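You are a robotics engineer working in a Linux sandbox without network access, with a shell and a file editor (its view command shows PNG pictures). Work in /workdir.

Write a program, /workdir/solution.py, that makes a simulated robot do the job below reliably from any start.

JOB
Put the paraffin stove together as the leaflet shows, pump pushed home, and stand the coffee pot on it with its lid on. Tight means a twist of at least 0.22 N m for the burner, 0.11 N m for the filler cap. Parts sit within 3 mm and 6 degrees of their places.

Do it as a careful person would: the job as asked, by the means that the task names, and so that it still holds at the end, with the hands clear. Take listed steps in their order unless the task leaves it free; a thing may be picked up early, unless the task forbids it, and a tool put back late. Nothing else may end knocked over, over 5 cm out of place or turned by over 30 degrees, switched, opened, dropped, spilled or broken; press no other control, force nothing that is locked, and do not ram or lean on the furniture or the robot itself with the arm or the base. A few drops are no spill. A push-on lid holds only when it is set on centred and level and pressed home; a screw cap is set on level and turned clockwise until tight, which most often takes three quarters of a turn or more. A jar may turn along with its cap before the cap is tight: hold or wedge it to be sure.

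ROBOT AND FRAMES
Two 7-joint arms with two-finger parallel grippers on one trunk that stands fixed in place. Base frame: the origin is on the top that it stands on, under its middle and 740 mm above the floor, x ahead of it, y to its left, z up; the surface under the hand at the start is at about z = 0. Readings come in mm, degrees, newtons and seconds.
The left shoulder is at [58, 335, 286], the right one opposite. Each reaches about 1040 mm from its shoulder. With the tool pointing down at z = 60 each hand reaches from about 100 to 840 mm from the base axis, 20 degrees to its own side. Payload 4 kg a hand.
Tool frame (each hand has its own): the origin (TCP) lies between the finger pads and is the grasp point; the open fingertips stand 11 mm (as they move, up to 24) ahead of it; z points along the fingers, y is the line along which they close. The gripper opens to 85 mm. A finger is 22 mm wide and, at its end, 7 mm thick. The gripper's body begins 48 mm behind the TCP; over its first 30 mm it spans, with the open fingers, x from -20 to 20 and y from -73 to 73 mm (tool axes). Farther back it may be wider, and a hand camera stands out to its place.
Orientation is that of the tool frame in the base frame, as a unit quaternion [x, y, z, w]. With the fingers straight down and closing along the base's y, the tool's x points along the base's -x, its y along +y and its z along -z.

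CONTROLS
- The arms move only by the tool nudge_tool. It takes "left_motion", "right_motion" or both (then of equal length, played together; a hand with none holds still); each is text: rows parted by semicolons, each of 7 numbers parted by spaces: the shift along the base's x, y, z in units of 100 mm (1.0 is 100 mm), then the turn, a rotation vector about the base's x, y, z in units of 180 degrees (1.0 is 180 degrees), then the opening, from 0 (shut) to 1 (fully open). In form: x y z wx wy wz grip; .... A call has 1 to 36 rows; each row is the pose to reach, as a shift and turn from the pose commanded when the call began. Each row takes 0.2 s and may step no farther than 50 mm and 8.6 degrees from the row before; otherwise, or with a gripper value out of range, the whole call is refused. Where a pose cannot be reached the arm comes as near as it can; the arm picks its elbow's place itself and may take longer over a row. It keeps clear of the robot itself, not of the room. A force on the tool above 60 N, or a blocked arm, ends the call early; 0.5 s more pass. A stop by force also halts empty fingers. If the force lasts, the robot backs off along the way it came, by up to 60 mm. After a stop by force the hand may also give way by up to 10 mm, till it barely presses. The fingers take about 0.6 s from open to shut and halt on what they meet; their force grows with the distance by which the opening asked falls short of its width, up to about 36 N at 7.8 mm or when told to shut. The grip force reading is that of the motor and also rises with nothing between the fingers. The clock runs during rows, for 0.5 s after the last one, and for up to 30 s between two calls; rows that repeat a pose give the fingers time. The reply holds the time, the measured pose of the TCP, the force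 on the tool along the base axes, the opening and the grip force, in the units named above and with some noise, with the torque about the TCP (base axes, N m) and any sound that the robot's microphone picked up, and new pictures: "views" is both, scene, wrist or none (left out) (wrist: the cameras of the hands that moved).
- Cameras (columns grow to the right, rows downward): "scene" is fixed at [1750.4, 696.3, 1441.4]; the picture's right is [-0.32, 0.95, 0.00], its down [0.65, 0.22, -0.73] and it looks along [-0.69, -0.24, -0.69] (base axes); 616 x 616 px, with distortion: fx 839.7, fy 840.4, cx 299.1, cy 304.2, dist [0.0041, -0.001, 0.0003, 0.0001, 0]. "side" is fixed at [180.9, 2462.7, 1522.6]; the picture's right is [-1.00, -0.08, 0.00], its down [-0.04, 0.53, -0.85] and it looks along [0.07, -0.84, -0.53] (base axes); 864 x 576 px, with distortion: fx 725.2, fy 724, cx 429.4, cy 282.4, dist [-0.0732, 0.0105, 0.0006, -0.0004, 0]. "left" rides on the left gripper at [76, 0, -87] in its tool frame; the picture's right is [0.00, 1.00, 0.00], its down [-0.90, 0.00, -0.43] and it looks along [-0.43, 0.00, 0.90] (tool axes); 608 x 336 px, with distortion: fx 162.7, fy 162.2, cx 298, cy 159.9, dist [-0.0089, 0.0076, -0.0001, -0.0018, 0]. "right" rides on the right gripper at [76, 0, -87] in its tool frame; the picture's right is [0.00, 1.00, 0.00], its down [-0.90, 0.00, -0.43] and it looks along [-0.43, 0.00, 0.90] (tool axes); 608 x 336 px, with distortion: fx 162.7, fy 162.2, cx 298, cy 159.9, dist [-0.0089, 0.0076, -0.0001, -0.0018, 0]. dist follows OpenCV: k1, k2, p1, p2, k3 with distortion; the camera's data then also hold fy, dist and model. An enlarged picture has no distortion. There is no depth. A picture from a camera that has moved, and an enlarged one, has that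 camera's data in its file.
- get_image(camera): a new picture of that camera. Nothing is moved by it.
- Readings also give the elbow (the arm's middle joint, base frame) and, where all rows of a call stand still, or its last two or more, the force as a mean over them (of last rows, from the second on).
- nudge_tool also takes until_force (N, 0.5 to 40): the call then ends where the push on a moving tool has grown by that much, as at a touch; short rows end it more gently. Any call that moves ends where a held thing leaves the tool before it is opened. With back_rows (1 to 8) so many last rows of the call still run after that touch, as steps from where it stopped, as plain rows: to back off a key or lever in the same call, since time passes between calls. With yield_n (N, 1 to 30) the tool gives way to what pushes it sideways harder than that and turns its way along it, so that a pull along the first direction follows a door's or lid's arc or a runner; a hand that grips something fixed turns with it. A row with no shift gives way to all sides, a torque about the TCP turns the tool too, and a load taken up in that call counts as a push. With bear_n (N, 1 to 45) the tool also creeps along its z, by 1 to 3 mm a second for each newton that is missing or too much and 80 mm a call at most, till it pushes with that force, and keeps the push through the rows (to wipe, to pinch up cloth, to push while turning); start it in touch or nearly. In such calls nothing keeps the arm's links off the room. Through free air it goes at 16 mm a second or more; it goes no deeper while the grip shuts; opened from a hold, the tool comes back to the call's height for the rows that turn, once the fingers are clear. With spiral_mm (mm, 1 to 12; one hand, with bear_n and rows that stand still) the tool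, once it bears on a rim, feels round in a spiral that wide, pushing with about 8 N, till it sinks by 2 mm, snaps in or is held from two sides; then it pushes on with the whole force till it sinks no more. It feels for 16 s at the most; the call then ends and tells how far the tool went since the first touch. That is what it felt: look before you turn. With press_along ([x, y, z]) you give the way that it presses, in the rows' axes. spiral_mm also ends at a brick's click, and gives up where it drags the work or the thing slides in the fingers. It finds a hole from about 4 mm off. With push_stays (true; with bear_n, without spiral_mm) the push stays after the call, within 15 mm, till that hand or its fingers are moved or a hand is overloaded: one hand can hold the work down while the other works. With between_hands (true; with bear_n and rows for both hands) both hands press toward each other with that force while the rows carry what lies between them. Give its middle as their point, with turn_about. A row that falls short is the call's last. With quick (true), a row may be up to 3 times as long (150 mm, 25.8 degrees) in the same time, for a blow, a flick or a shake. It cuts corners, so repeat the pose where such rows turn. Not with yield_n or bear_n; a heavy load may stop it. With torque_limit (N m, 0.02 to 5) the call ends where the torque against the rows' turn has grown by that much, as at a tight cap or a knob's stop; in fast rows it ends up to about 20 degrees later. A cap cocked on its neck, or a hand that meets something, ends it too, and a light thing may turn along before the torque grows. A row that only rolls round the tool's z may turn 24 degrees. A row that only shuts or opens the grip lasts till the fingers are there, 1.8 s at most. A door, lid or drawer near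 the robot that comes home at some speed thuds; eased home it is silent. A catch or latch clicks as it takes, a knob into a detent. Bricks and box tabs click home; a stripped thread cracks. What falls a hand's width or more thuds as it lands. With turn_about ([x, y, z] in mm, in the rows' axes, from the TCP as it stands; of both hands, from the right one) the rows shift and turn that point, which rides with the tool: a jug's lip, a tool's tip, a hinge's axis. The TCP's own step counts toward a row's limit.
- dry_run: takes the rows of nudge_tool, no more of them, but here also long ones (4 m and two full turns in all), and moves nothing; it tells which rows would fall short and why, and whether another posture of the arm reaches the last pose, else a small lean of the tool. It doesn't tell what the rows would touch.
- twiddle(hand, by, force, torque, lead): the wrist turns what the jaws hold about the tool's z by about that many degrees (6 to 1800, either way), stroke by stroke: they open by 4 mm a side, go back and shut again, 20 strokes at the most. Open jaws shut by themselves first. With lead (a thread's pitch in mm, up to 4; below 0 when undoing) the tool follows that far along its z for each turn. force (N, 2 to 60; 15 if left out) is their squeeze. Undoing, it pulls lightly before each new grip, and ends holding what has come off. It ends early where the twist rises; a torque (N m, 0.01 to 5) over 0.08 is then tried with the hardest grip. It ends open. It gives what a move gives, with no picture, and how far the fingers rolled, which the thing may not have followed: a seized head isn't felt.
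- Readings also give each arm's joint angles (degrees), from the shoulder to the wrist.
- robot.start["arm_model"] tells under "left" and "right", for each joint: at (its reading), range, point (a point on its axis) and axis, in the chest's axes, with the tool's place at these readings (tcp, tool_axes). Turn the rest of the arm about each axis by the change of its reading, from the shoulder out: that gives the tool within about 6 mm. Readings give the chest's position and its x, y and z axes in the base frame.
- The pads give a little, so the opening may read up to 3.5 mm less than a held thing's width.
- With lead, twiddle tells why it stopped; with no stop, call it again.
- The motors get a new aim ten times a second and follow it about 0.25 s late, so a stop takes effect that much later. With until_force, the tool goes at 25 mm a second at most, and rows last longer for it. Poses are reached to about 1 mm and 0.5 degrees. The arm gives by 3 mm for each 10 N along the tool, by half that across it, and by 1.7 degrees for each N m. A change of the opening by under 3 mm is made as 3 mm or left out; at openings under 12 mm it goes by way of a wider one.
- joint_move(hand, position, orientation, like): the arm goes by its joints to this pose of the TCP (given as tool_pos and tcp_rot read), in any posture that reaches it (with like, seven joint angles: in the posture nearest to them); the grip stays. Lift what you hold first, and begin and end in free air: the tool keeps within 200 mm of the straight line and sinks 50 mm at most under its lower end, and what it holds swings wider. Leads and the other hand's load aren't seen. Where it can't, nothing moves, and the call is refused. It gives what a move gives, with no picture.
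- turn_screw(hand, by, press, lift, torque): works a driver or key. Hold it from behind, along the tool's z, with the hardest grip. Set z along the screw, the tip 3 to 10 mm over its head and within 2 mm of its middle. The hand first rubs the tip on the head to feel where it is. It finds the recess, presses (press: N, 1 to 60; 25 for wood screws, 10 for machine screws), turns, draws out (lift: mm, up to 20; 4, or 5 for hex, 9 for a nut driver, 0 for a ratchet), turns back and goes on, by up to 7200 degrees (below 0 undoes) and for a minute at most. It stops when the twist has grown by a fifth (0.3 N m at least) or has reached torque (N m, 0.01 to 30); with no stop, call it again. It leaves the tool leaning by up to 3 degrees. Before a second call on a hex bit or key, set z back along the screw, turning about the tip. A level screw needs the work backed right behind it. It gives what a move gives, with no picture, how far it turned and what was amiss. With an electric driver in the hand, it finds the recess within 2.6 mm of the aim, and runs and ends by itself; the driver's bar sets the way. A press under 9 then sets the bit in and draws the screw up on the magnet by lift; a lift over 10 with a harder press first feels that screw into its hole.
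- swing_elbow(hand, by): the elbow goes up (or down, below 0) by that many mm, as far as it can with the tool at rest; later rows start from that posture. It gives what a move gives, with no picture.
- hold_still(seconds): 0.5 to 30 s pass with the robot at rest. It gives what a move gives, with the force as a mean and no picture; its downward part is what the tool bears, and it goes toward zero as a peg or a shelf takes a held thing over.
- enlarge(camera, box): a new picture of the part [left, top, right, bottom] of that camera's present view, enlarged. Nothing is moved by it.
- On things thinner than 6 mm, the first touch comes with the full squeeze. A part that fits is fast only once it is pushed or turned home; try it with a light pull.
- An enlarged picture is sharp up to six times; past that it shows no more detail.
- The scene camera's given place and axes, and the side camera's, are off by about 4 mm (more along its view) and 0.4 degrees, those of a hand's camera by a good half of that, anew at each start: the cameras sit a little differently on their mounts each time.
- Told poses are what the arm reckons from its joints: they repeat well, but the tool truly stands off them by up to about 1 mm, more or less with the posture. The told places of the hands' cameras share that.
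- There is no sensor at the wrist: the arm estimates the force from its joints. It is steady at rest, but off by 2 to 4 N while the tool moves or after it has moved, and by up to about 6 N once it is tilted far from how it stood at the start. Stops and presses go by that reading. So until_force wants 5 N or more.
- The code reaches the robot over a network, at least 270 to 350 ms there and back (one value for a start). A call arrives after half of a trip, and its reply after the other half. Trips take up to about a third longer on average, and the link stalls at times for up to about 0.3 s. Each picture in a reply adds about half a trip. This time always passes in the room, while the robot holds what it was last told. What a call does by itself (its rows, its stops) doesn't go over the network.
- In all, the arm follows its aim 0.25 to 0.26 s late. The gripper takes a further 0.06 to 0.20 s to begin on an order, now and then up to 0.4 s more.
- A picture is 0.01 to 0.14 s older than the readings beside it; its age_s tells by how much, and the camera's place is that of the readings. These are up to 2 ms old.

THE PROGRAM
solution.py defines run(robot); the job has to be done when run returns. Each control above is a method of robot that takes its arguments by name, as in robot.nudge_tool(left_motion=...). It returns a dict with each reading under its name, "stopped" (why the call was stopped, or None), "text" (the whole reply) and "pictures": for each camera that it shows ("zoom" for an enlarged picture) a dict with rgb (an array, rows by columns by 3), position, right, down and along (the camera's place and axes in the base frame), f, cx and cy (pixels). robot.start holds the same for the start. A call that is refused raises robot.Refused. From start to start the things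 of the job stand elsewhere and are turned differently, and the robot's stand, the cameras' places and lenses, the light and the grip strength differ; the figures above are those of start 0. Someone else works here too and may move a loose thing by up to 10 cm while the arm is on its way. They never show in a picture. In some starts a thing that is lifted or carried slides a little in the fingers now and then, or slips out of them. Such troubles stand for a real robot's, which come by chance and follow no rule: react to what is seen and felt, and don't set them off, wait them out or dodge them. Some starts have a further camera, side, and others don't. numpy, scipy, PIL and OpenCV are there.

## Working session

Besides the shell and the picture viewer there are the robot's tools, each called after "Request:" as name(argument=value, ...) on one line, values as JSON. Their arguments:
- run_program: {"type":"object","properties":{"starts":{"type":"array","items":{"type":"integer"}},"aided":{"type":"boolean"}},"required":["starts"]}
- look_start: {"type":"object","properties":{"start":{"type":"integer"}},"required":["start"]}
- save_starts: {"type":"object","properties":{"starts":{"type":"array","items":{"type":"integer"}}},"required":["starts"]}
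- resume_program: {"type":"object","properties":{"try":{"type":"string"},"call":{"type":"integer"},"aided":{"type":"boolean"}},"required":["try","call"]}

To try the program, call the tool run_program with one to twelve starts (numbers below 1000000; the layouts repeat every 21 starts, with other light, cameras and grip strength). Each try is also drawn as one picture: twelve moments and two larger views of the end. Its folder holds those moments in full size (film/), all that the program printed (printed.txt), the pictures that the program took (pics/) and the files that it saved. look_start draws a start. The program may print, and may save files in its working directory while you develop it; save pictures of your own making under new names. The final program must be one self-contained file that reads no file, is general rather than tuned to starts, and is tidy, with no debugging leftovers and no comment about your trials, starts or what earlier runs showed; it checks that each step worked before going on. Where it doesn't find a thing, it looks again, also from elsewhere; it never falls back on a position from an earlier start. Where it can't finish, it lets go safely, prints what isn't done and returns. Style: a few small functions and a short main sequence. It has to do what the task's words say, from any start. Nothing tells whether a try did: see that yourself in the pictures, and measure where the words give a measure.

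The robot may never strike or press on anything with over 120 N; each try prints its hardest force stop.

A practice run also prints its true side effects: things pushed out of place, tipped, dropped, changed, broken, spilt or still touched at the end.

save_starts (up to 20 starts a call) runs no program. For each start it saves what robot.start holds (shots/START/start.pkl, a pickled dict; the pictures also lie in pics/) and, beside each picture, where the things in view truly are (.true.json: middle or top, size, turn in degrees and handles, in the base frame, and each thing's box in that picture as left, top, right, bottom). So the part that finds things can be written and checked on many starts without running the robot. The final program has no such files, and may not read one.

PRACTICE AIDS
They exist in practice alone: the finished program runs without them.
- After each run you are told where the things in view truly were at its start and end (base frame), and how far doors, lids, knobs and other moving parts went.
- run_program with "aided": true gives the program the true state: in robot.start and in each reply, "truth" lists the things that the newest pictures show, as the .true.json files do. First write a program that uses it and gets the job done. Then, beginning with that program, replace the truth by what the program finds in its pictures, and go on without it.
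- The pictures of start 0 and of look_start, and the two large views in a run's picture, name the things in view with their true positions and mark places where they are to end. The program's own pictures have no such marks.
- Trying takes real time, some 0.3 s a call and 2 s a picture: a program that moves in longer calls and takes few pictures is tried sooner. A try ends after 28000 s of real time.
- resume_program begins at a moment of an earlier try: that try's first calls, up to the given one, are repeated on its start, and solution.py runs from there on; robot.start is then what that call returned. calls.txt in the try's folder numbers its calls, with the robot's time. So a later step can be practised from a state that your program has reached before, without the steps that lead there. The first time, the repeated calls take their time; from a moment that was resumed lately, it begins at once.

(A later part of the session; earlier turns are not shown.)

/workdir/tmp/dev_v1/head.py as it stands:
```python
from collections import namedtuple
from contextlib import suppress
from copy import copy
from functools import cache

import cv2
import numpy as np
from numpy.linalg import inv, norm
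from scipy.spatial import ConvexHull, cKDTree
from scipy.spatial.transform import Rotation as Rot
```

```bash
cd /workdir && cat dev/head.py dev/geo.py dev/vision.py
```

```text
from collections import namedtuple
from contextlib import suppress
from copy import copy
from functools import cache, cached_property
from itertools import compress

import cv2
import numpy as np
from numpy.linalg import inv, norm
from scipy.spatial import ConvexHull, cKDTree
from scipy.spatial.transform import Rotation as Rot

# ---------------------------------------------------------------- geometry

X, Y, Z = np.eye(3)


def unit(v):
    return v / (np.linalg.norm(v, axis=-1, keepdims=True) + 1e-12)


def frame(p=(0, 0, 0), R=np.eye(3)):
    T = np.eye(4)
    T[:3, :3], T[:3, 3] = R, p
    return T


def shift(x=0, y=0, z=0):
    return frame((x, y, z))


def turn(axis, degrees):
    return frame(R=Rot.from_rotvec(unit(np.asarray(axis, float)) * np.radians(degrees)).as_matrix())


def apply(T, points):
    return np.asarray(points, float) @ T[:3, :3].T + T[:3, 3]


def grid(x=0, y=0, z=0, step=2):
    """Shifts in those steps, up to those distances either way."""
    axes = [np.arange(-(reach // step), reach // step + 1) * step for reach in (x, y, z)]
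    return np.array([frame(p) for p in np.stack(np.meshgrid(*axes), -1).reshape(-1, 3)])


def turns(axis, reach, step):
    """Turns in those steps, up to that angle either way."""
    return np.array([turn(axis, angle) for angle in np.arange(-(reach // step), reach // step + 1) * step])


def product(A, B):
    """Each pose of A followed by each of B."""
    return (A[:, None] @ B).reshape(-1, 4, 4)


def exact(T):
    """The pose in full precision, with its axes made square."""
    return frame(T[:3, 3], Rot.from_matrix(T[:3, :3]).as_matrix())


def twisted(T, v):
    """T after a small shift v[:3] and turn v[3:] (radians) in its own axes."""
    return T @ frame(v[:3], Rot.from_rotvec(v[3:]).as_matrix())


def between(A, B, fraction):
    swing = Rot.from_matrix(B[:3, :3] @ A[:3, :3].T).as_rotvec()
    return frame(A[:3, 3] + fraction * (B[:3, 3] - A[:3, 3]), Rot.from_rotvec(fraction * swing).as_matrix() @ A[:3, :3])


def apart(A, B):
    """Distance (mm) and angle (degrees) between two poses."""
    return norm(A[:3, 3] - B[:3, 3]), np.degrees(Rot.from_matrix(A[:3, :3].T @ B[:3, :3]).magnitude())


def tilt(T):
    """Degrees by which the z axis of a pose (or of each of an array of poses) is off the vertical."""
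    return np.degrees(np.arccos(np.minimum(1, np.abs(T[..., 2, 2]))))


def lathe(*profile, n=32):
    """Corners of a round body from its (radius, height) pairs."""
    a = np.arange(n) * 2 * np.pi / n
    return np.vstack([np.c_[r * np.cos(a), r * np.sin(a), np.full(n, z)] for r, z in profile])


def box(x0, x1, y0, y1, z0, z1):
    return np.array([(x, y, z) for x in (x0, x1) for y in (y0, y1) for z in (z0, z1)], float)


def plate(outline, thickness):
    return np.array([(x, y, z) for x, z in outline for y in (-thickness / 2, thickness / 2)], float)


def rod(a, b, r0, r1=None):
    a, b = np.asarray(a, float), np.asarray(b, float)
    R = Rot.align_vectors([b - a], [Z])[0].as_matrix()
    return apply(frame(a, R), lathe((r0, 0), (r1 or r0, np.linalg.norm(b - a)), n=12))


def oblong(x0, x1, y0, y1, z):
    return np.array([(x0, y0, z), (x1, y0, z), (x1, y1, z), (x0, y1, z)], float)


def surface_points(a, b, c):
    n = int(max(norm(b - a), norm(c - a), norm(c - b)) / 4) + 1
    i, j = np.triu_indices(n + 1)
    return a + np.outer(i / n, b - a) + np.outer(1 - j / n, c - a)


def thinned(points, cell):
    return points[np.unique(np.floor(points / cell), axis=0, return_index=True)[1]]


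class Shape:
    """A thing made of convex pieces; loops are further edges on upward faces (holes, rims)."""

    def __init__(self, pieces, loops=(), step=1.5, symmetric=False):
        self.pieces, self.loops, self.planes, edges = list(pieces), list(loops), [], []
        for corners in pieces:
            hull = ConvexHull(corners)
            self.planes.append(np.unique(hull.equations.round(4), axis=0))
            normals = hull.equations[:, :3]
            for i, (face, others) in enumerate(zip(hull.simplices, hull.neighbors)):
                for k, j in enumerate(others):
                    if j > i and normals[i] @ normals[j] < 0.9999:
                        edges.append((*corners[np.delete(face, k)], normals[i], normals[j]))
        for loop in loops:
            up = unit(np.cross(loop, np.roll(loop, -1, 0)).sum(0))
            edges += [(a, b, up, 0 * up) for a, b in zip(loop, np.roll(loop, -1, 0))]
        a, b, n1, n2 = np.array(edges).transpose(1, 0, 2)
        length = np.linalg.norm(b - a, axis=1)
        count = np.maximum(1, np.rint(length / step)).astype(int)
        of = np.repeat(np.arange(len(a)), count)
        along = np.concatenate([(np.arange(c) + 0.5) / c for c in count])[:, None]
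        self.points, self.tangents = a[of] + along * (b - a)[of], unit(b - a)[of]
        self.n1, self.n2, self.length = n1[of], n2[of], (length / count)[of]
        self.crease = (self.n1 * self.n2).sum(1) < 0.6
        self.corners = np.vstack(pieces)
        low, high = self.corners.min(0), self.corners.max(0)
        self.middle, self.radius, self.symmetric, self.samples = (low + high) / 2, norm(high - low) / 2, symmetric, {}
        self.marks = np.array([low, high, low * [1, 0, 0] + high * [0, 1, 1]]) * ([0, 0, 1] if symmetric else 1)

    @cached_property
    def skin(self):
        """Points all over the surface."""
        return thinned(np.vstack([surface_points(*piece[face]) for piece in self.pieces for face in ConvexHull(piece).simplices]), 4)

    def joined(self, other, *poses):
        """This shape together with another one in each of the poses."""
        return Shape(self.pieces + [apply(pose, piece) for pose in poses for piece in other.pieces],
                     self.loops + [apply(pose, loop) for pose in poses for loop in other.loops])

    def hides(self, eye, points):
        """Which points lie behind or within the shape, seen from the eye (all in its own frame)."""
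        hidden = np.zeros(len(points), bool)
        for planes in self.planes:
            start = planes[:, :3] @ eye + planes[:, 3] + 0.15
            rate = (points - eye) @ planes[:, :3].T
            t = -start / np.where(np.abs(rate) < 1e-9, 1e-9, rate)
            enter = np.where(rate <= -1e-9, t, 0).max(1)
            hidden |= enter < np.minimum(1, np.where(rate > -1e-9, t, 1).min(1))
        return hidden

    def edges(self, eye):
        """Indices of the edge points that the eye sees, and which of them are on an outline."""
        ray = unit(eye - self.points)
        f1, f2 = (ray * self.n1).sum(1), (ray * self.n2).sum(1)
        outline = f1 * f2 < 0
        index = np.flatnonzero(outline | (self.crease & (np.maximum(f1, f2) > 0.1)))
        index = index[~self.hides(eye, self.points[index])]
        return index, outline[index]

    def sample(self, key, eye, count):
        """Indices of that many points spread over the edges that the eye sees; they are kept for eyes of the same key."""
        if (key, count) not in self.samples:
            index, outline = self.edges(eye)
            weight = np.cumsum(self.length[index] * np.where(outline, 1, 0.5))
            self.samples[key, count] = index[np.searchsorted(weight, (np.arange(count) + 0.5) / count * weight[-1])]
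        return self.samples[key, count]

    def lying(self, angle):
        """Its pose on a table when it is tipped by that angle about its x."""
        return shift(z=max(0, -apply(turn(X, angle), self.corners)[:, 2].min())) @ turn(X, angle)
# ---------------------------------------------------------------- fitting shapes to pictures

class View:
    """An enlarged picture from a hand's camera; mount is that camera's correction (shared, 4 x 4)."""

    def __init__(self, picture, mount):
        axes = np.c_[picture["right"], picture["down"], picture["along"]]
        self.told = frame(picture["position"], Rot.from_matrix(axes).as_matrix())
        self.mount, self.f, self.centre = mount, picture["f"], np.array([picture["cx"], picture["cy"]])
        self.rgb, self.size = picture["rgb"], np.array(picture["rgb"].shape[1::-1])
        self.lab = cv2.GaussianBlur(cv2.cvtColor(np.float32(self.rgb) / 255, cv2.COLOR_RGB2Lab), (0, 0), 0.7)
        self.blockers, self.overlooked = [], []

    @property
    def pose(self):
        return self.told @ self.mount

    def project(self, points):
        local = apply(inv(self.pose), points)
        return self.centre + self.f * local[..., :2] / np.maximum(local[..., 2:], 1)

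    def within(self, pixels, margin=3):
        return ((pixels > margin) & (pixels < self.size - 1 - margin)).all(-1)

    def open_pixels(self):
        """A mask of the pixels that lie inside the picture's border and away from the pieces that are to be overlooked."""
        mask = np.zeros(self.size[::-1], np.uint8)
        mask[2:-2, 2:-2] = 1
        for piece in self.overlooked:
            cv2.fillConvexPoly(mask, cv2.convexHull(np.int32(self.project(piece).clip(-1e4, 1e4))), 0)
        return cv2.erode(mask, np.ones((11, 11)))

    def clear(self, points):
        """Which points are in the picture and not behind something known."""
        clear = self.within(self.project(points))
        for shape, pose in self.blockers:
            clear[clear] = ~shape.hides(apply(inv(pose), self.pose[:3, 3]), apply(inv(pose), points[clear]))
        return clear


def pick_from(image, pixels):
    """Interpolated values of an image at an array (n, m, 2) of pixels."""
    return cv2.remap(image, np.float32(pixels), None, cv2.INTER_LINEAR, borderMode=cv2.BORDER_REPLICATE)


class Trace:
    """The edge points of a shape in one view, and the picture's edges near each of them."""

    def __init__(self, shape, pose, view, reach):
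        eye = apply(inv(pose), view.pose[:3, 3])
        index, outline = shape.edges(eye)
        keep = view.clear(apply(pose, shape.points[index]))
        index, outline = index[keep], outline[keep]
        self.view, self.local = view, shape.points[index]
        world = apply(pose, self.local)
        self.pixels = view.project(world)
        self.scale = view.f / max(30, apply(inv(view.pose), pose[:3, 3])[2])
        step = view.project(apply(pose, self.local + 0.1 * shape.tangents[index])) - self.pixels
        self.tangent = unit(step)
        self.normal = self.tangent[:, ::-1] * [1, -1]
        self.weight = shape.length[index] * norm(step, axis=1) * 10 / self.scale * np.where(outline, 1, 0.5)
        self.offsets = self.strength = np.zeros((0, 1))
        if len(index):
            self.find_edges(int(reach * self.scale) + 3)

    def find_edges(self, half):
        s = np.arange(-half, half + 1.0)
        line = self.pixels[:, None] + s[:, None] * self.normal[:, None]
        lab = sum(pick_from(self.view.lab, line + k * self.tangent[:, None]) for k in (-2, -1, 0, 1, 2)) / 5
        g = norm(lab[:, 2:] - lab[:, :-2], axis=2) / 2
        before, here, after = g[:, :-2], g[:, 1:-1], g[:, 2:]
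        peak = (here > before) & (here >= after)
        self.offsets = s[2:-2] + 0.5 * (before - after) / np.minimum(before - 2 * here + after, -1e-6) * peak
        self.strength = peak * here ** 2 / (here ** 2 + 1.5 ** 2) * (0.7 + 0.3 * here / (here + 5))

    def residuals(self, pose, sigma):
        """Distance (px) from each point to the edges near it, and how well each is matched (0 to 1)."""
        moved = ((self.view.project(apply(pose, self.local)) - self.pixels) * self.normal).sum(1)
        gap = self.offsets - moved[:, None]
        near = self.strength * np.exp(-0.5 * (gap / max(0.8, sigma * self.scale)) ** 2)
        return (near * gap).sum(1) / (near.sum(1) + 1e-9), near.max(1)

    def slopes(self, pose):
        """How the points move along their normals with a twist of the shape, and of the camera."""
        camera = self.view.pose
        p = apply(inv(camera) @ pose, self.local)
        g = np.c_[self.normal, -(self.normal * p[:, :2]).sum(1) / p[:, 2]] * self.view.f / p[:, 2:]
        h = g @ camera[:3, :3].T @ pose[:3, :3]
        return np.c_[h, np.cross(self.local, h)], -np.c_[g, np.cross(p, g)]


def refine(shape, pose, views, spread, reach=2.0, about=None, mount=None, play=0):
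    """Fits a pose to the views; spread is how far (mm, degrees) each of its six freedoms may be off, in its own axes
    or in those of the pose "about". With mount, that camera correction is fitted as well, within about play mm.
    Gives the pose and the share of its edges that were found."""
    spread = np.r_[spread, np.multiply([1, 1, 1, 0.1, 0.1, 0.1], play)]
    axes = np.eye(12)
    if about is not None:
        own = inv(about) @ pose
        axes[:3, :3] = axes[3:6, 3:6] = own[:3, :3]
        axes[:3, 3:6] = np.cross(own[:3, 3], own[:3, :3].T).T
    axes /= (spread * np.tile([1, 1, 1] + [np.pi / 180] * 3, 2) + 1e-5)[:, None]
    prior, total = axes.T @ axes, np.zeros(12)
    for start, end in ((reach / 2, reach / 4), (reach / 4, 0.2)):
        traces = [t for t in (Trace(shape, pose, view, 2.5 * start) for view in views) if len(t.local)]
        for sigma in np.geomspace(start, end, 8):
            H, b = prior, -prior @ total
            for trace in traces:
                gap, match = trace.residuals(pose, sigma)
                J = np.hstack(trace.slopes(pose))
                w = trace.weight * match / (match + 0.2) / (3 * trace.scale * max(sigma, 0.3)) ** 2
                H, b = H + J.T @ (J * w[:, None]), b + J.T @ (w * gap)
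            step = np.linalg.solve(H, b)
            total += step
            pose = twisted(pose, step[:6])
            if mount is not None:
                mount[:] = twisted(mount, step[6:])
    found = sum(t.weight @ t.residuals(pose, 0.4)[1] for t in traces)
    return pose, found / (sum(t.weight.sum() for t in traces) + 10)


def edge_maps(view, blur):
    """For each of eight directions, how clear an edge runs that way within blur pixels of each pixel."""
    lab = cv2.GaussianBlur(view.lab, (0, 0), max(0.3, blur / 4))
    gx, gy = (cv2.Sobel(lab, cv2.CV_32F, dx, 1 - dx) / 8 for dx in (1, 0))
    xx, yy, xy = (gx * gx).sum(2), (gy * gy).sum(2), (gx * gy).sum(2)
    power, across = np.hypot(xx - yy, 2 * xy), np.arctan2(2 * xy, xx - yy)
    strength = power / (power + 1.5 ** 2) * (0.7 + 0.3 * power / (power + 25))
    strength *= (power > 0.5 * cv2.dilate(power, np.ones((3, 3)))) * view.open_pixels()
    disc = cv2.getStructuringElement(cv2.MORPH_ELLIPSE, (2 * round(blur) + 1,) * 2)
    maps = np.array([cv2.dilate(strength * np.maximum(0, -np.cos(across - k * np.pi / 4)) ** 3, disc) for k in range(8)], np.float32)
    maps -= 0.5 * np.roll(maps, 4, 0)
    return np.array([cv2.GaussianBlur(m, (0, 0), blur / 2) for m in maps])


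def matches(shape, poses, view, maps, count):
    """How well about count of the shape's edge points lie on edges of the view, in each of many poses."""
    scores, middles = np.zeros(len(poses)), poses[:, :3, :3] @ np.float32(shape.middle) + poses[:, :3, 3]
    near = np.flatnonzero(view.within(view.project(middles), -shape.radius * view.f / max(30, view.pose[2, 3] - middles[0, 2])))
    local = np.float32(inv(view.pose)) @ np.float32(poses[near])
    eyes = -np.einsum("nji,nj->ni", local[:, :3, :3], local[:, :3, 3])
    keys = np.round(6 * unit(eyes - shape.middle)) @ [1, 20, 400]
    order = np.argsort(keys)
    for group in np.split(order, np.flatnonzero(np.diff(keys[order])) + 1) if len(near) else ():
        index = shape.sample(keys[group[0]], eyes[group[len(group) // 2]], count)
        for part in np.array_split(group, 1 + len(group) * count // 50000):
            R = local[part, :3, :3].reshape(-1, 3)
            p, t = ((R @ np.float32(a[index].T)).reshape(len(part), 3, -1) for a in (shape.points, shape.tangents))
            p += local[part, :3, 3:]
            u, v = p[:, 0] / np.maximum(p[:, 2], 1), p[:, 1] / np.maximum(p[:, 2], 1)
            way = np.rint(np.arctan2(t[:, 1] - v * t[:, 2], t[:, 0] - u * t[:, 2]) * (8 / np.pi)).astype(int) % 8
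            u, v = (np.clip(np.rint(view.f * w + float(c)), 0, int(n) - 1).astype(int) for w, c, n in zip((u, v), view.centre, view.size))
            scores[near[part]] = maps[way, v, u].mean(1)
    return scores


def search(shape, poses, views, slack, number):
    """That number of unlike poses which suit the views best, from many that lie about slack mm apart."""
    maps = []
    for view in views:
        distance = np.median(norm(poses[:, :3, 3] - view.pose[:3, 3], axis=1))
        maps.append(edge_maps(view, max(1, 0.5 * slack * view.f / distance)))
    for count, kept in ((24, max(1500, len(poses) // 15)), (150, 1500)):
        scores = sum(matches(shape, poses, view, m, count) for view, m in zip(views, maps))
        poses = poses[np.argsort(-scores)[:kept]]
    marks, best = poses[:, :3, :3] @ shape.marks.T + poses[:, :3, 3:], []
    while len(poses) and len(best) < number:
        best.append(poses[0])
        unlike = norm(marks - marks[0], axis=1).max(1) > 2 * slack
        poses, marks = poses[unlike], marks[unlike]
    return best
```

```bash
cd /workdir && cat dev/motion.py dev/parts.py
```

```text
# ---------------------------------------------------------------- the arms

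DOWN = frame(R=np.diag([-1.0, 1, -1]))
FULL = 85.0
JOINT_LIMITS = np.array([(-168, 168), (-120, 120), (-1, 1), (14, 141), (-168, 168), (-113, 113), (-168, 168)])


class Failed(Exception):
    """A step could not be done."""


def fingertip(opening):
    """How far the fingertips stand ahead of the TCP."""
    return np.sqrt(57.15 ** 2 - (opening / 2 - 5.5) ** 2) - 32.85


def hand_spheres(opening):
    """The gripper, its camera and the wrist as rows of x, y, z, radius in the tool frame."""
    tip, y = fingertip(opening), opening / 2
    finger = [(x, y + 3.5, tip - z, 3.5) for x in (-8, 0, 8) for z in (3, 11, 19)]
    finger += [(x, y + r, tip - z, r) for x in (-4, 4) for z, r in ((28, 8), (38, 10), (52, 13))]
    finger += [(0, 0.6 * y + 27, -48, 14), (0, 27, -65, 20), (0, 53, -68, 20), (0, 40, -92, 26)]
    finger += [(78, 12, -99, 20), (78, 34, -99, 20)]
    body = [(0, 0, -68, 22), (0, 0, -112, 42), (50, 0, -120, 28), (0, 0, -165, 62)]
    body += [(0, 0, z, 48) for z in (-220, -265, -310)]
    return np.array(finger + [(x, -y, z, r) for x, y, z, r in finger] + body, float)


@cache
def finger_shape(opening):
    """The fingers and the palm, as far as they block the hand's camera."""
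    tip, y = fingertip(opening), opening / 2
    finger = np.vstack([box(-11.5, 11.5, y - 0.5, y + 8, tip - 1, tip + 0.5), box(-14, 14, y - 0.5, y + 14, tip - 38, tip - 20)])
    link = np.vstack([box(-13, 13, y + 1, y + 24, tip - 50, tip - 39), box(-15, 15, 14, 66, -84, -72)])
    mirror = np.array([1, -1, 1])
    return Shape([finger, finger * mirror, link, link * mirror, box(-21, 21, -40, 40, -90, -54)], step=50)


def ball_points(spheres):
    a = np.arange(60)
    z = 1 - (2 * a + 1) / 60
    ball = np.c_[np.sqrt(1 - z * z) * np.cos(2.4 * a), np.sqrt(1 - z * z) * np.sin(2.4 * a), z]
    return (spheres[:, None, :3] + spheres[:, None, 3:] * ball).reshape(-1, 3)


def chain(a, b, radius, count):
    return np.c_[np.linspace(a, b, count), np.full(count, radius)]


def beyond(value, start, scale):
    return np.maximum(0, value - start) / scale


class Arm:
    """The geometry of one arm. A posture is a row of seven joint angles, signed alike for both arms;
    planned postures keep the elbow straight above the line from the shoulder to the wrist."""

    def __init__(self, cell, side):
        model = cell.reading["arm_model"][side]
        points = np.array([*model["point"], model["tcp"]]) + cell.reading["chest position"]
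        self.cell, self.side, self.shoulder = cell, side, np.r_[points[0, :2], points[1, 2]]
        self.upper, self.fore, self.length = norm(np.diff(points[[1, 3, 5, 7]], axis=0), axis=1)
        self.outward = np.sign(self.shoulder[1])
        self.signs = np.where([1, 0, 1, 0, 1, 0, 1], self.outward, 1) * [-1, 1, 1, 1, 1, 1, 1]
        self.held, self.in_hand, self.width = None, None, 0

    def read(self, name):
        return np.array(self.cell.reading[f"{self.side}_{name}"], float)

    @property
    def pose(self):
        return frame(self.read("tool_pos"), Rot.from_quat(self.read("tcp_rot")).as_matrix())

    @property
    def posture(self):
        return self.read("joint angles") * self.signs

    @property
    def opening(self):
        return min(FULL, float(self.read("opening")))

    @property
    def other(self):
        return next(hand for hand in self.cell.hands if hand is not self)

    def forward(self, postures):
        """Elbow, wrist and tool pose for each posture."""
        upper = Rot.from_euler("ZYZ", postures[:, :3], degrees=True)
        fore = upper * Rot.from_euler("YZ", postures[:, 3:5], degrees=True)
        tool = fore * Rot.from_euler("YZ", postures[:, 5:] + [0, 180], degrees=True)
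        elbow = self.shoulder + self.upper * upper.apply(Z)
        wrist = elbow + self.fore * fore.apply(Z)
        poses = np.tile(np.eye(4), (len(postures), 1, 1))
        poses[:, :3, :3], poses[:, :3, 3] = tool.as_matrix(), wrist + self.length * tool.apply(Z)
        return elbow, wrist, poses

    def inverse(self, poses):
        """The posture for each tool pose; it lies outside the joint limits where the pose is out of reach."""
        x, y, z = (poses[:, :3, 3] - self.length * poses[:, :3, 2] - self.shoulder).T
        bend = np.arccos(np.clip((x * x + y * y + z * z - self.upper ** 2 - self.fore ** 2) / (2 * self.upper * self.fore), -1, 1))
        lift = np.arctan2(np.hypot(x, y), z) - np.arctan2(self.fore * np.sin(bend), self.upper + self.fore * np.cos(bend))
        bearing = np.arctan2(y, x)
        M = Rot.from_euler("ZY", np.c_[bearing, lift + bend]).as_matrix().transpose(0, 2, 1) @ poses[:, :3, :3]
        side = np.where(M[:, 0, 2] < -0.4 * np.abs(M[:, 1, 2]), -1, 1)
        roll, spin = np.arctan2(side * M[:, 1, 2], side * M[:, 0, 2]), np.arctan2(-side * M[:, 2, 1], side * M[:, 2, 0])
        return np.degrees(np.c_[bearing, lift, 0 * lift, bend, roll, side * np.arccos(np.clip(M[:, 2, 2], -1, 1)), spin])

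    def strain(self, postures):
        """How awkward each posture is; infinite where it can't be taken."""
        bearing, _, _, bend, _, wrist, spin = np.abs(postures).T
        strain = (beyond(-bend, -45, 15) + beyond(bend, 128, 8) + beyond(-wrist, -28, 10) + beyond(wrist, 102, 8)
                  + beyond(spin, 125, 30) + beyond(bearing, 100, 25))
        return np.where(((postures > JOINT_LIMITS[:, 0]) & (postures < JOINT_LIMITS[:, 1])).all(1), strain, np.inf)

    def spheres(self, postures, opening, load=False):
        """The hand, (with load) what it holds, and the arm, as spheres in the base frame for each posture."""
        local = hand_spheres(opening)
        if load and self.held:
            skin = thinned(apply(self.in_hand, self.held.shape.skin), 14)
            local = np.vstack([local, np.c_[skin, np.full(len(skin), 5)]])
        elbow, wrist, poses = self.forward(postures)
        arm = [wrist + f * (elbow - wrist) for f in (0.2, 0.4, 0.6, 0.8, 1)]
        arm += [elbow + f * (self.shoulder - elbow) for f in (0.15, 0.3, 0.45, 0.6)]
        centres = local[:, :3] @ poses[:, :3, :3].transpose(0, 2, 1) + poses[:, None, :3, 3]
        return np.concatenate([centres, np.stack(arm, 1)], 1), np.r_[local[:, 3], np.full(len(arm), 52)]

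    def body_points(self, *tools):
        """Points on the arm as it stands now, or with its tool in each of the given poses."""
        centres, radii = self.spheres(self.inverse(np.array(tools)) if tools else self.posture[None], self.opening, True)
        return ball_points(np.vstack([part for c in centres for part in (np.c_[c, radii], chain(c[-1], self.shoulder, 52, 5))]))

    def outline(self):
        """The arm's links, as far as they block a view."""
        (elbow,), (wrist,), (pose,) = self.forward(self.posture[None])
        joints = [self.shoulder * [1, 1, 0], self.shoulder, elbow, wrist, apply(pose, -130 * Z)]
        return Shape([rod(a, b, 48) for a, b in zip(joints, joints[1:])], step=500)

    def clearance(self, postures, obstacles, opening=None, load=False):
        """The least gap (mm, up to 40) to the obstacles and the wall in each posture; below 0 where it meets the table."""
        centres, radii = self.spheres(postures, self.opening if opening is None else opening, load)
        gaps = np.empty(centres.shape[:2])
        for group in (radii < 15, radii >= 15):
            gaps[:, group] = obstacles.query(centres[:, group], distance_upper_bound=radii[group].max() + 40)[0]
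        if self.cell.wall is not None:
            gaps = np.minimum(gaps, self.cell.wall[2] - centres[..., :2] @ self.cell.wall[:2])
        height = centres[..., 2] - radii
        gaps = np.minimum(gaps - radii, np.where(radii > 4, height, np.where(height < 0.5, -1, 40)))
        return np.minimum(gaps.min(1), 40)

    def raised(self, posture, height):
        """The posture with the tool at least this high, as far as the arm allows."""
        _, (wrist,), (pose,) = self.forward(posture[None])
        x, y, z = wrist - self.shoulder
        z = min(620, z + max(0, height - pose[2, 3]))
        scale = min(1, np.sqrt(max((self.upper + self.fore - 25) ** 2 - z * z, 1)) / np.hypot(x, y))
        result = self.inverse((frame(self.shoulder + [scale * x, scale * y, z] - wrist) @ pose)[None])[0]
        if np.abs(result - posture)[[4, 6]].max() > 100:
            result[4:] = posture[4:]
        return np.clip(result, *JOINT_LIMITS.T)

    def route(self, goal):
        """Postures along a clear way from the present one to the goal, or None."""
        obstacles = self.cell.obstacles(extra=self.other.body_points())
        start, ends = self.posture, np.array([self.posture, goal])
        at_ends, places = self.clearance(ends, obstacles, load=True), self.forward(ends)[2][:, :3, 3]

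        def clear(corners, wanted=12):
            postures = sweep(corners, [2, 2, 2, 2, 3.5, 3.5, 8])
            from_ends = norm(self.forward(postures)[2][:, None, :3, 3] - places, axis=2)
            near_ends = (at_ends - 1 - (wanted < 20) * at_ends.clip(0) / 3 + wanted * from_ends / 200).min(1)
            return (self.clearance(postures, obstacles, load=True) >= np.minimum(wanted, near_ends)).all()

        ways = [[start, goal]] + [[start, self.raised(start, z), self.raised(goal, z), goal] for z in (160, 230, 300, 370, 440, 520)]
        return next((way for wanted in (30, 15) for way in ways if clear(way, wanted)), None) or explore(start, goal, clear)


def sweep(corners, steps):
    """Postures along straight lines between the given ones, no further apart than the steps."""
    lines = [np.linspace(a, b, int(np.abs((b - a) / steps).max()) + 2)[1:] for a, b in zip(corners, corners[1:])]
    return np.vstack([corners[0], *lines])


def explore(start, goal, clear):
    """A way between two postures, from trees of random steps that grow from both until they meet, or None."""
    trees, random, weights = ([[start]], [[goal]]), np.random.default_rng(0), [1, 1, 0, 1, 0.5, 0.5, 0.2]
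    for i in range(600):
        aim = random.uniform((-120, -30, 0, 30, -80, 15, -160), (120, 60, 0, 135, 80, 110, 160))
        branch = min(trees[i % 2], key=lambda way: norm((way[-1] - aim) * weights))
        tip = branch[-1] + (aim - branch[-1]) * min(1, random.uniform(5, 50) / norm((aim - branch[-1]) * weights))
        if clear([branch[-1], tip]):
            trees[i % 2].append(branch + [tip])
            nearest = min(trees[1 - i % 2], key=lambda way: norm((way[-1] - tip) * weights))
            if clear([tip, nearest[-1]]):
                rest, way = (branch + [tip] + nearest[::-1])[::-1 if i % 2 else 1], [start]
                while len(rest) > 1:
                    rest = rest[next((k for k in range(len(rest) - 1, 1, -1) if clear([rest[0], rest[k]])), 1):]
                    way.append(rest[0])
                return way
    return None


class Hand(Arm):
    """An arm's moves, its gripper and its camera. Its duty (parked, watching, holding) lasts until it moves."""

    def __init__(self, cell, side):
        super().__init__(cell, side)
        picture = cell.reading["pictures"][side]
        self.mount, self.duty, self.aim, self.grip = np.eye(4), None, self.pose, FULL
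        self.camera = inv(self.pose) @ View(picture, self.mount).told
        self.f, self.centre, self.size = picture["f"], np.array([picture["cx"], picture["cy"]]), np.array(picture["rgb"].shape[1::-1])

    def command(self, control, **arguments):
        """Any call that moves this hand. Gives why it was stopped, or None."""
        stopped = self.cell.call(control, **arguments)["stopped"]
        self.duty, self.aim = None, self.pose
        if self.held:
            self.held.pose = self.pose @ self.in_hand
            if self.opening < max(0.5 * self.width, self.width - 8):
                thing, self.held = self.held, None
                thing.lost = thing.dropped = True
                raise Failed(f"the {thing.kind} slipped out of the fingers")
        return stopped

    def play(self, poses, **options):
        """One call of rows. Gives why it was stopped, or None."""
        here = self.aim
        rows = [(*(T[:3, 3] - here[:3, 3]) / 100, *Rot.from_matrix(T[:3, :3] @ here[:3, :3].T).as_rotvec() / np.pi, self.grip / FULL) for T in poses]
        options[f"{self.side}_motion"] = "; ".join(" ".join(f"{v:.5f}" for v in row) for row in rows)
        stopped = self.command("nudge_tool", **options)
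        if not stopped and "bear_n" not in options:
            self.aim = poses[-1]
        return stopped

    def move(self, goal, step=30, **options):
        """A straight move, with rows of about that many mm. Gives why it was stopped, or None."""
        distance, angle = apart(self.aim, goal)
        count = min(36, int(max(distance / step, angle / 6)) + 1)
        return self.play([between(self.aim, goal, (i + 1) / count) for i in range(count)], **options)

    def settle(self, goal, step=30):
        """A straight move in free air."""
        for _ in range(3):
            if self.move(goal, step):
                raise Failed(f"the {self.side} hand was stopped on its way")
            distance, angle = apart(self.pose, goal)
            if distance < 1.2 and angle < 0.8:
                break
            self.aim = self.pose

    def take_posture(self, goal):
        """Goes to a posture by a clear way. Gives whether it got there."""
        way = self.route(goal)
        if way is None:
            return False
        corners = way[:1] + [after for before, after in zip(way, way[1:]) if np.abs(after - before).max() > 0.3]
        postures = sweep(corners, [50, 40, 60, 50, 70, 60, 170])[1:]
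        for posture, pose in zip(postures, self.forward(postures)[2] if len(postures) else ()):
            try:
                stopped = self.command("joint_move", hand=self.side, position=pose[:3, 3].tolist(), like=(posture * self.signs).tolist(),
                                       orientation=Rot.from_matrix(pose[:3, :3]).as_quat().tolist())
            except self.cell.robot.Refused:
                return False
            if stopped:
                raise Failed(f"the {self.side} hand was stopped on its way")
            self.aim = pose
        return True

    def travel(self, goal):
        if not self.take_posture(self.inverse(goal[None])[0]):
            raise Failed(f"the {self.side} arm found no clear way")

        if opening != self.grip:
            self.grip = opening
            self.play([self.aim])

    def park(self, insist=True):
        """Takes the hand high up and outward, as far aside as the wall allows; the other one first, if need be."""
        if self.duty == "parked":
            return
        bearings = range(0 if self.cell.wall is None else 60, -31, -15)
        postures = np.array([(self.outward * bearing, -5, 0, 60, 0, 105, 0) for bearing in bearings], float)
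        roomy = self.clearance(postures, self.cell.obstacles(), FULL, load=True) >= 39
        if any(self.take_posture(posture) for posture in postures[roomy][:2]):
            self.duty = "parked"
        elif insist:
            self.other.park(False)
            self.park(False)
        else:
            raise Failed(f"the {self.side} arm found no way aside")

    def picture(self, middle=0, part=1):
        """That part of the camera's picture (by its width) round a pixel."""
        half = self.size / 2 * np.clip(part, 1 / 6, 1)
        middle = np.clip(middle, half, self.size - half)
        reply = self.cell.call("enlarge", camera=self.side, box=[int(v) for v in (*(middle - half), *(middle + half))])
        view = View(reply["pictures"]["zoom"], self.mount)
        for hand in self.cell.hands:
            fingers = finger_shape(round(hand.opening))
            view.blockers += [(fingers, hand.pose), (hand.outline(), np.eye(4))]
            view.overlooked += [apply(hand.pose, piece) for piece in fingers.pieces if hand is self]
        return view

    def pixels_of(self, points):
        """Where the points lie in the camera's picture, and the pixels to a mm there."""
        local = apply(inv(self.pose @ self.camera @ self.mount), points)
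        scale = self.f / np.maximum(local[:, 2:], 30)
        return self.centre + scale * local[:, :2], scale

    def zoom(self, points, margin=8):
        """An enlarged picture that holds the points, with a margin in mm."""
        pixels, scale = self.pixels_of(points)
        low, high = (pixels - margin * scale).min(0), (pixels + margin * scale).max(0)
        return self.picture((low + high) / 2, ((high - low) / self.size).max())

    def mosaic(self, points):
        """Pictures with about one pixel to a mm that hold as many of the points as are in view."""
        pixels, scale = self.pixels_of(points)
        pixels, part = pixels[((pixels > 0) & (pixels < self.size * [1, 0.75])).all(1)], np.clip(np.median(scale), 1 / 6, 1)
        tiles, counts = np.unique((pixels - pixels.min(0)) // (part * self.size), axis=0, return_counts=True)
        return [self.picture(pixels.min(0) + (tile + 0.5) * part * self.size, part) for tile in tiles[counts > counts.max() / 5]]

    def go_see(self, point, distance, slant, seen=(), ignored=(), across=0 * X, busy=None):
        """Points the camera at a point from about slant degrees off the vertical, unlike the views already seen and
        square to the direction across. It keeps out of the other arm's way, or of the points that are busy."""
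        aim = apply(self.camera, distance * unit(np.array([0, -0.28, 1])))
        poses = np.array([frame(point) @ turn(Z, yaw) @ turn(Y, lean) @ DOWN @ frame(-aim)
                          for lean in range(-65, 56, 10) for yaw in range(0, 360, 15)])
        postures, cameras = self.inverse(poses), poses @ self.camera
        rays = unit(cameras[:, :3, 3] - point)
        cost = self.strain(postures) + np.abs(np.degrees(np.arccos(rays[:, 2])) - slant) / 12 + tilt(poses) / 60
        cost += np.abs(postures - self.posture).max(1) / 200 + 8 * (rays @ across) ** 2
        for view in seen:
            cost += np.maximum(0, 2 * cameras[:, :3, 0] @ view.told[:3, 0]) + 3 * np.exp((rays @ unit(view.told[:3, 3] - point) - 1) / 0.1)
        arm = self.other.body_points()
        sight = point + rays[:, None] * np.arange(35, distance, 10)[:, None]
        cost += 6 * (self.cell.obstacles(*ignored, extra=arm).query(sight, distance_upper_bound=20)[0].min(1) < 14)
        cost[self.clearance(postures, self.cell.obstacles(extra=arm if busy is None else busy), load=True) < 25] = np.inf
        return any(self.take_posture(postures[i]) for i in np.argsort(cost)[:4] if np.isfinite(cost[i]))


class Cell:
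    """The robot's latest readings and what is known of the things around it."""

    def __init__(self, robot):
        self.robot, self.reading = robot, dict(robot.start)
        self.things, self.table, self.wall = [], None, None
        self.hands = [Hand(self, side) for side in ("left", "right")]
        trunk = [chain((0, 0, 20), (0, 0, 100), 55, 4), chain((-40, 0, 110), (50, 0, 110), 35, 4), chain((0, 0, 100), (-100, 0, 820), 30, 30)]
        trunk += [chain(hand.shoulder * [1, 1, 0], hand.shoulder, 52, 12) for hand in self.hands]
        self.trunk = ball_points(np.vstack(trunk))

    def call(self, control, **arguments):
        reply = getattr(self.robot, control)(**arguments)
        self.reading.update(reply)
        return reply

    def the(self, kind):
        return next(thing for thing in self.things if thing.kind == kind)

    def obstacles(self, *ignored, extra=None):
        ignored += tuple(hand.held for hand in self.hands)
        clouds = [apply(t.pose, t.shape.skin) for t in self.things if t not in ignored and not t.lost]
        return cKDTree(np.vstack([self.trunk, *clouds] + ([] if extra is None else [extra])))
# ---------------------------------------------------------------- the stove's parts (mm)

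SOCKETS = [turn(Z, angle) @ shift(91) for angle in (60, 180, 300)]
FILLER_STUD = shift(-24, -46)
SPINS = np.array([turn(Z, angle) for angle in range(0, 360, 15)])
TUBE = shift(z=38) @ turn(Y, 90)


def tank_shape():
    """The pump's tube points along x."""
    body = lathe((75.3, 5.4), (82.3, 21.1), (82.3, 46.5), (76.4, 60.8), (58, 70), (10, 77), n=48)
    centre = [lathe((8.7, 70), (8.7, 90.3)), lathe((5, 90.3), (5, 102.5), (4, 103.5), n=16)]
    filler = [lathe((11, 65), (11, 77.5)), lathe((5, 77.5), (5, 87), (4, 88), n=16)]
    pieces = [body, *centre, *(apply(FILLER_STUD, piece) for piece in filler), apply(TUBE, lathe((11.1, 70), (11.1, 94.3)))]
    pieces += [apply(socket, box(-8.3, 8.3, -5.3, 5.3, 2.3, 57.9)) for socket in SOCKETS]
    return Shape(pieces, [apply(TUBE, lathe((9, 94.31))), *(apply(socket, oblong(-6.6, 6.6, -3.5, 3.5, 57.9)) for socket in SOCKETS)])


def turned_shape(*profiles, rims=(), step=1):
    """A round thing, from the profiles of its pieces and the (radius, height) of further rims."""
    sides = 48 if max(profiles[0])[0] > 50 else 32
    return Shape([lathe(*profile, n=sides) for profile in profiles], [lathe(rim) for rim in rims], step, symmetric=True)


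def pump_shape():
    """From the leather at the origin along z to the knob."""
    return turned_shape([(6.9, 0), (6.9, 10.4)], [(2.4, 10.4), (2.4, 78.5)], [(4.7, 50.6), (6.9, 56.6), (6.9, 67)],
                        [(11.4, 67), (11.4, 74.5)], [(8.3, 78.5), (9.8, 80), (9.8, 94.5), (8.3, 96)])


def burner_shape():
    return turned_shape([(10.3, 0), (10.3, 15)], [(23.5, 35.7), (23.5, 43.8)], [(23.5, 43.8), (23.5, 50)],
                        [(7, 40), (7, 55.8), (5.6, 58)], rims=[(21.5, 50)])


def leg_shape():
    """The foot is at the origin and the arm points along -x."""
    return Shape([plate([(-4.8, 0), (4.8, 0), (4.8, 164), (-1.9, 164), (-4.8, 159)], 3.8),
                  plate([(-55.9, 148.7), (-55.9, 156.2), (0, 156.2), (0, 145.6)], 3.4),
                  plate([(-11.4, 146.3), (-4.6, 138.8), (0, 150), (-11.4, 150)], 3.0),
                  plate([(-6.8, 156), (-1.9, 163.8), (0, 156)], 3.0)], step=1)


def pot_shape():
    """The handle points along x."""
    handle = [(44, 0, 76.1), (86.3, 0, 78.6), (93.6, 0, 45.7), (87.9, 0, 33.5), (58, 0, 23.7)]
    spout = [((-58, 0, 30), 9.3), ((-77.2, 0, 47.7), 7.4), ((-83, 0, 73), 5.4), ((-95.5, 0, 88.4), 4.3)]
    pieces = [lathe((55.2, 0), (60.6, 3.5), (60.6, 37), (40.4, 90), n=48)]
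    pieces += [rod(a, b, 5) for a, b in zip(handle, handle[1:])] + [rod(a, b, ra, rb) for (a, ra), (b, rb) in zip(spout, spout[1:])]
    return Shape(pieces)


def lid_shape():
    return turned_shape([(38, 0), (38, 9.5)], [(44.1, 9.5), (44.1, 11), (30, 18), (8, 23)], [(4.5, 20), (4.5, 30)],
                        [(11, 30), (11, 37.9), (7.9, 41)])


def stand_shape():
    return Shape([box(-39.7, 39.7, -74.8, 74.8, 0, 10.3)] + [box(14.5, 34.5, y - 8.5, y + 8.5, 10.3, 44.5) for y in (-50, 0, 50)])


LEG_PLACES = [shift(23.9, y, 18) @ turn(Y, -3) for y in (-50, 0, 50)]
HOLDERS = {"leg stand": ("leg", LEG_PLACES), "pump rest": ("pump", [shift(-47, 0, 20) @ turn(Y, 90)])}
ON_THE_TABLE = ["tank", "pot", "ring", "leg stand", "lid", "pump rest", "peg", "spirit cup", "large cap", "filler cap", "burner", "small cap"]
TUMBLES = {"pump": (86,), "burner": (68, 90, 0), "leg": (90, -90), "lid": (0, 140), "spirit cup": (0, 180),
           "filler cap": (0, 90, 180), "small cap": (0, 90, 180), "large cap": (0, 90, 180)}
SHAPES = {
    "tank": tank_shape(), "pump": pump_shape(), "burner": burner_shape(), "leg": leg_shape(), "pot": pot_shape(), "lid": lid_shape(),
    "filler cap": turned_shape([(13.3, 0), (13.55, 9), (13.55, 17.2), (5, 18)]),
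    "spirit cup": turned_shape([(25.2, 0), (25.2, 13.7)], rims=[(22.3, 13.7)]),
    "small cap": turned_shape([(11, 0), (11, 19), (10, 20.1)], rims=[(10, 20.11)]),
    "large cap": turned_shape([(19.6, 0), (19.6, 22.5), (18, 26.2), (3, 28)]),
    "ring": turned_shape([(80.3, 0), (80.3, 7.8)], rims=[(34.1, 7.8)], step=1.5),
    "peg": turned_shape([(27.2, 0), (27.2, 10.2)], [(4.5, 10.2), (4.5, 22)]),
    "leg stand": stand_shape(),
    "pump rest": Shape([box(-50, 50, -20, 20, 0, 5)]),
    "leaflet": Shape([np.vstack([oblong(-210, 210, -97, -95, 0), oblong(-210, 210, 46, 48, 265)])], step=6),
    "table": Shape([box(-700, 700, -440, 440, -1, 0)], step=15),
}


class Thing:
    """Something on the table or on the stove. It is lost while its pose is only a guess."""

    def __init__(self, kind, pose, lost=False):
        self.kind, self.shape, self.dropped = kind, SHAPES[kind], False
        self.rest_at(pose)
        self.lost = lost

    def rest_at(self, pose):
        self.pose, self.level, self.rest = pose, pose[2, 3], pose

    def missed(self):
        self.lost = True
        return Failed(f"the {self.kind} is not where it was")

    @property
    def corners(self):
        return apply(self.pose, self.shape.corners)

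    @property
    def middle(self):
        return apply(self.pose, self.shape.middle)

    @property
    def tumbles(self):
        """The poses in which it may come to lie on the table, apart from its turn about the vertical."""
        return [self.shape.lying(angle) for angle in TUMBLES.get(self.kind, (0,))]

    def variants(self, pose):
        """The poses in which the thing is the same as in this one."""
        level = turn(Z, np.degrees(np.arctan2(pose[2, 1], pose[2, 0])) * (tilt(pose) > 20))
        return pose @ level @ SPINS if self.shape.symmetric else pose[None]
```

```bash
cd /workdir && cat dev/look.py dev/find.py
```

```text
# ---------------------------------------------------------------- keeping track of things

SEEN, SURE = 0.28, 0.45
STANDING, HELD, FREE = (3, 3, 0.5, 0, 0, 3), (4, 1, 3, 1, 5, 1), (3, 3, 3, 4, 4, 4)


def among_things(cell, thing, views):
    """The views, with the other things as what may hide this one."""
    views = [copy(view) for view in views]
    for view in views:
        others = [t for t in cell.things if t is not thing and not t.lost and view.within(view.project(t.corners), -30).any()]
        view.blockers = view.blockers + [(t.shape, t.pose) for t in others]
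    return views


def locate(cell, thing, views, guess, moves, spread, about):
    """Fits the thing to the views, from the guess and from the best of its moves, which lie about 2 mm apart.
    The moves and the spread are in the axes of the pose "about". Gives its score, or 0 if it isn't seen."""
    views = among_things(cell, thing, views)
    starts = [guess] + search(thing.shape, about @ moves @ inv(about) @ guess, views, 2, 3)
    fits = [refine(thing.shape, pose, views, spread, 3, about) for pose in starts]
    pose, score = max(fits, key=lambda fit: fit[1] + 0.02 * (fit is fits[0]))
    log(f"   located {thing.kind} {score:.2f} {show(pose)} moved {show(inv(thing.pose) @ pose)}", np.round([f[1] for f in fits], 2))  # dev
    keep(thing.kind, views, [(thing.shape, pose)])  # dev
    if score < SEEN:
        return 0
    thing.pose = pose
    return score


def recheck(cell, thing, views):
    """Finds a thing close to where it stood. Gives whether it is there."""
    upright = tilt(thing.pose) < 1
    moves = product(grid(14, 14), turns(Z, 0 if upright and thing.shape.symmetric else 12, 2))
    guess = shift(z=thing.level - thing.pose[2, 3]) @ thing.pose
    return locate(cell, thing, views, guess, moves, STANDING if upright else (2, 2, 1, 2, 2, 3), frame(thing.middle))


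def look_in_hand(hand, views):
    thing = hand.held
    moves = product(grid(x=14, z=14), turns(Y, 24, 1.5 if thing.kind in ("leg", "pump") else 4))
    if not locate(hand.cell, thing, views, thing.pose, moves, HELD, hand.pose):
        raise Failed(f"the {thing.kind} can't be made out in the fingers")
    hand.in_hand = inv(hand.pose) @ thing.pose


def calibrate(hand, lookouts):
    """Finds how the camera truly sits on the hand, from views of the tank from near and far."""
    cell, tank, views = hand.cell, hand.cell.the("tank"), []
    hand.other.park()
    for slant in (35, 35, 35, 10):
        if hand.go_see(tank.middle, 290, slant, views, [tank]):
            views.append(hand.zoom(tank.corners))
    views += [view for some in lookouts for view in some if view.mount is hand.mount and view.clear(tank.corners).any()]
    views, fits = among_things(cell, tank, views), []
    for start in grid(4, 4, step=4):
        hand.mount[:], pose = start, tank.pose
        for reach in (5, 2):
            pose, score = refine(tank.shape, pose, views, (3, 3, 0, 0, 0, 2), reach, mount=hand.mount, play=3)
        fits.append((score, pose, hand.mount.copy()))
    score, tank.pose, hand.mount[:] = max(fits, key=lambda fit: fit[0])
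    log("   fits", np.round([f[0] for f in fits], 2))  # dev
    log("   mount", show(hand.mount), "tank", show(tank.pose), round(score, 2), len(views))  # dev
    keep("cal", views[:4], [(tank.shape, tank.pose)])  # dev


def watch(hand, thing, base, point, busy=None):
    """Views of the thing from this hand and, from the side, from the other. With both, the base is found anew and
    each camera's view is brought into line with it."""
    cell, other, points = hand.cell, hand.other, np.vstack([thing.corners, point])
    if other.duty != "watching" and not other.go_see(point, 260, 55, (), [thing, base], hand.pose[:3, 0], busy):
        return [hand.zoom(points)]
    other.duty = "watching"
    pairs = [[h.zoom(points), h.zoom(base.corners)] for h in cell.hands]
    if not recheck(cell, base, sum(pairs, [])):
        raise base.missed()
    for pair in pairs:
        pair[0].mount = pair[1].mount = pair[0].mount.copy()
        refine(base.shape, base.pose, among_things(cell, base, pair), np.zeros(6), mount=pair[0].mount, play=0.7)
    return [pair[0] for pair in pairs]
# ---------------------------------------------------------------- finding things

Fit = namedtuple("Fit", "score pose marks lookout")
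LOOKOUTS = [(-40, 0, 0, 75, 0, 105, 0), (-15, 15, 0, 45, 0, 100, 0), (5, -5, 0, 60, 0, 105, 0)]
SWINGS = (0, -20, -10)


def look_round(cell, swing):
    """Views of the table from high up: for each lookout the whole picture, then enlarged parts of it."""
    lookouts, ground = [], (shift(500) @ grid(580, 860, step=20))[:, :3, 3]
    for hand in cell.hands:
        hand.other.park()
        for bearing, *joints in LOOKOUTS:
            posture = np.array([hand.outward * (bearing + swing), *joints])
            room = hand.clearance(posture[None], cell.obstacles(extra=hand.other.body_points()), load=True)
            if room > 20 and hand.take_posture(posture):
                eye = (hand.pose @ hand.camera)[:3, 3]
                lookouts.append([hand.picture()] + hand.mosaic(ground[norm((ground - eye)[:, :2], axis=1) < 0.9 * eye[2]]))
    return lookouts


def placings(shape, rest, places, slack):
    """The resting pose in all turns about the vertical, with the shape's middle over each of the places."""
    count = 1 if shape.symmetric and tilt(rest) < 5 else int(4 * shape.radius / slack)
    rest = frame(apply(rest, shape.middle) * [-1, -1, 0]) @ rest
    return product(np.float32(places), np.float32([turn(Z, 360 * i / count) @ rest for i in range(count)]))


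def ranked(fits, tolerance):
    """The poses of unlike fits, in the order of the votes that they get from the lookouts."""
    fits, tally = sorted(fits, key=lambda fit: fit.score), []
    while fits:
        alike = [norm(fit.marks - fits[-1].marks, axis=1).max() < tolerance for fit in fits]
        votes = {fit.lookout: max(0, fit.score - 0.25) for fit in compress(fits, alike)}
        tally.append((sum(votes.values()), fits[-1].pose))
        fits = list(compress(fits, np.logical_not(alike)))
    log("   votes", np.sort([v for v, _ in tally])[::-1][:4].round(2))  # dev
    return [pose for votes, pose in sorted(tally, key=lambda entry: -entry[0]) if votes > 0.1]


def detect(cell, shape, rests, lookouts):
    """The poses in which the shape seems to lie on the table, the likeliest first."""
    slack, fits = 0.8 * shape.radius ** 0.5, []
    places = cell.table @ grid(700, 440, step=slack) if cell.table is not None else shift(300) @ grid(600, 600, step=slack)
    known = [apply(t.pose, piece) for t in cell.things if not t.lost and t.kind != "ring" for piece in t.shape.pieces]
    for number, views in enumerate(lookouts):
        views = among_things(cell, None, views)
        for view in views:
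            view.overlooked = view.overlooked + known
        for rest in rests:
            in_sight = np.any([view.clear(places[:, :3, 3] + apply(rest, shape.middle)[2] * Z) for view in views], 0)
            spread = (slack, slack, 0, 0, 0, 8) if tilt(rest) < 5 else (slack, slack, 3, 8, 8, 8)
            for pose in search(shape, placings(shape, rest, places[in_sight], slack), views, slack, 3) if in_sight.any() else ():
                pose, score = refine(shape, exact(pose), views, spread, 1.5 * slack, frame(apply(pose, shape.middle)))
                fits.append(Fit(score, pose, apply(pose, shape.marks), number))
    DBG[:] = fits  # dev
    return ranked(fits, 12 + slack)


def look_closely(cell, thing, guess):
    """Checks and sharpens what was seen from afar. Gives the score and the pose."""
    thing.pose, thing.lost, views = guess, False, []
    about = frame(thing.middle) @ turn(Z, np.degrees(np.arctan2(guess[1, 2], guess[0, 2])))
    for hand in sorted(cell.hands, key=lambda hand: (bool(hand.held), abs(norm((hand.shoulder - thing.middle)[:2]) - 450))):
        for slant in (15, 40)[len(views):]:
            hand.other.park()
            if hand.go_see(thing.middle, 190 + thing.shape.radius, slant, views, [thing]):
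                views.append(hand.zoom(thing.corners, 20))
    if tilt(guess) < 1:
        moves, spread = product(grid(12, 12), turns(Z, 0 if thing.shape.symmetric else 180, 2.5)), (3, 3, 0, 0, 0, 3)
    else:
        moves, spread = product(grid(12, 12, 12), product(turns(Z, 15, 5), turns(Y, 20, 5))), FREE
    return locate(cell, thing, views, guess, moves, spread, about) if views else 0, thing.pose


def confirm(cell, thing, guesses):
    """Settles on the best of the guesses for a thing, by close looks; without any good one it stays lost."""
    best = (0, thing.pose)
    for guess in guesses:
        if best[0] < SURE:
            best = max(best, look_closely(cell, thing, guess), key=lambda option: option[0])
    thing.pose, thing.level, thing.lost = best[1], best[1][2, 3], best[0] == 0


def find_room(cell, pictures):
    """Finds the table and the leaflet; the wall stands behind the table's edge on the leaflet's side."""
    for cell.table in detect(cell, SHAPES["table"], [np.eye(4)], pictures)[:1]:
        for pose in detect(cell, SHAPES["leaflet"], [np.eye(4)], pictures)[:1]:
            cell.things.insert(0, Thing("leaflet", pose))
            back = cell.table[:3, 1] * np.sign((inv(cell.table) @ pose)[1, 3])
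            cell.wall = np.r_[back[:2], back @ cell.table[:3, 3] + 450]
            log("table", show(cell.table), "leaflet", show(pose), "wall", cell.wall)  # dev
            return True
    cell.table = None
    return False


def find_things(cell, things, lookouts, anyhow):
    """Looks for the things as they were last set down and, if dropped or with anyhow, as they may have tumbled.
    The big ones are placed roughly before a hand goes near."""
    def guesses(thing):
        log("detect", thing.kind)  # dev
        return detect(cell, thing.shape, [thing.rest] + (thing.tumbles if thing.dropped or anyhow else []), lookouts)[:3]

    rough = {}
    for thing in things:
        if thing.shape.radius > 100 and (poses := guesses(thing)):
            rough[thing], thing.pose, thing.lost = poses, poses[0], False
    for hand in cell.hands if cell.the("tank") in rough else ():
        calibrate(hand, lookouts)
    for thing in things:
        confirm(cell, thing, rough.get(thing) or guesses(thing))


def find_lost(cell):
    """Looks all over the table, from other lookouts each time, until nothing is lost."""
    for swing in SWINGS:
        if lost := [thing for thing in cell.things if thing.lost]:
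            lookouts = look_round(cell, swing)
            if cell.table is not None or find_room(cell, [views[:1] for views in lookouts]):
                find_things(cell, lost, [views[1:] for views in lookouts], swing != 0)
    if lost := [thing.kind for thing in cell.things if thing.lost]:
        raise Failed(f"not found: {', '.join(lost)}")


def survey(cell):
    """Finds everything on the table, the big things first."""
    for hand in cell.hands:
        hand.take_posture(hand.raised(hand.posture, 500))
    cell.things = [Thing(kind, SHAPES[kind].lying(TUMBLES.get(kind, (0,))[0]), lost=True) for kind in ON_THE_TABLE]
    for holder, (kind, places) in HOLDERS.items():
        cell.the(holder).shape = SHAPES[holder].joined(SHAPES[kind], *places)
    find_lost(cell)
    for holder, (kind, places) in HOLDERS.items():
        cell.the(holder).shape = SHAPES[holder]
        cell.things += [Thing(kind, cell.the(holder).pose @ place) for place in places]
DBG = []  # dev
```

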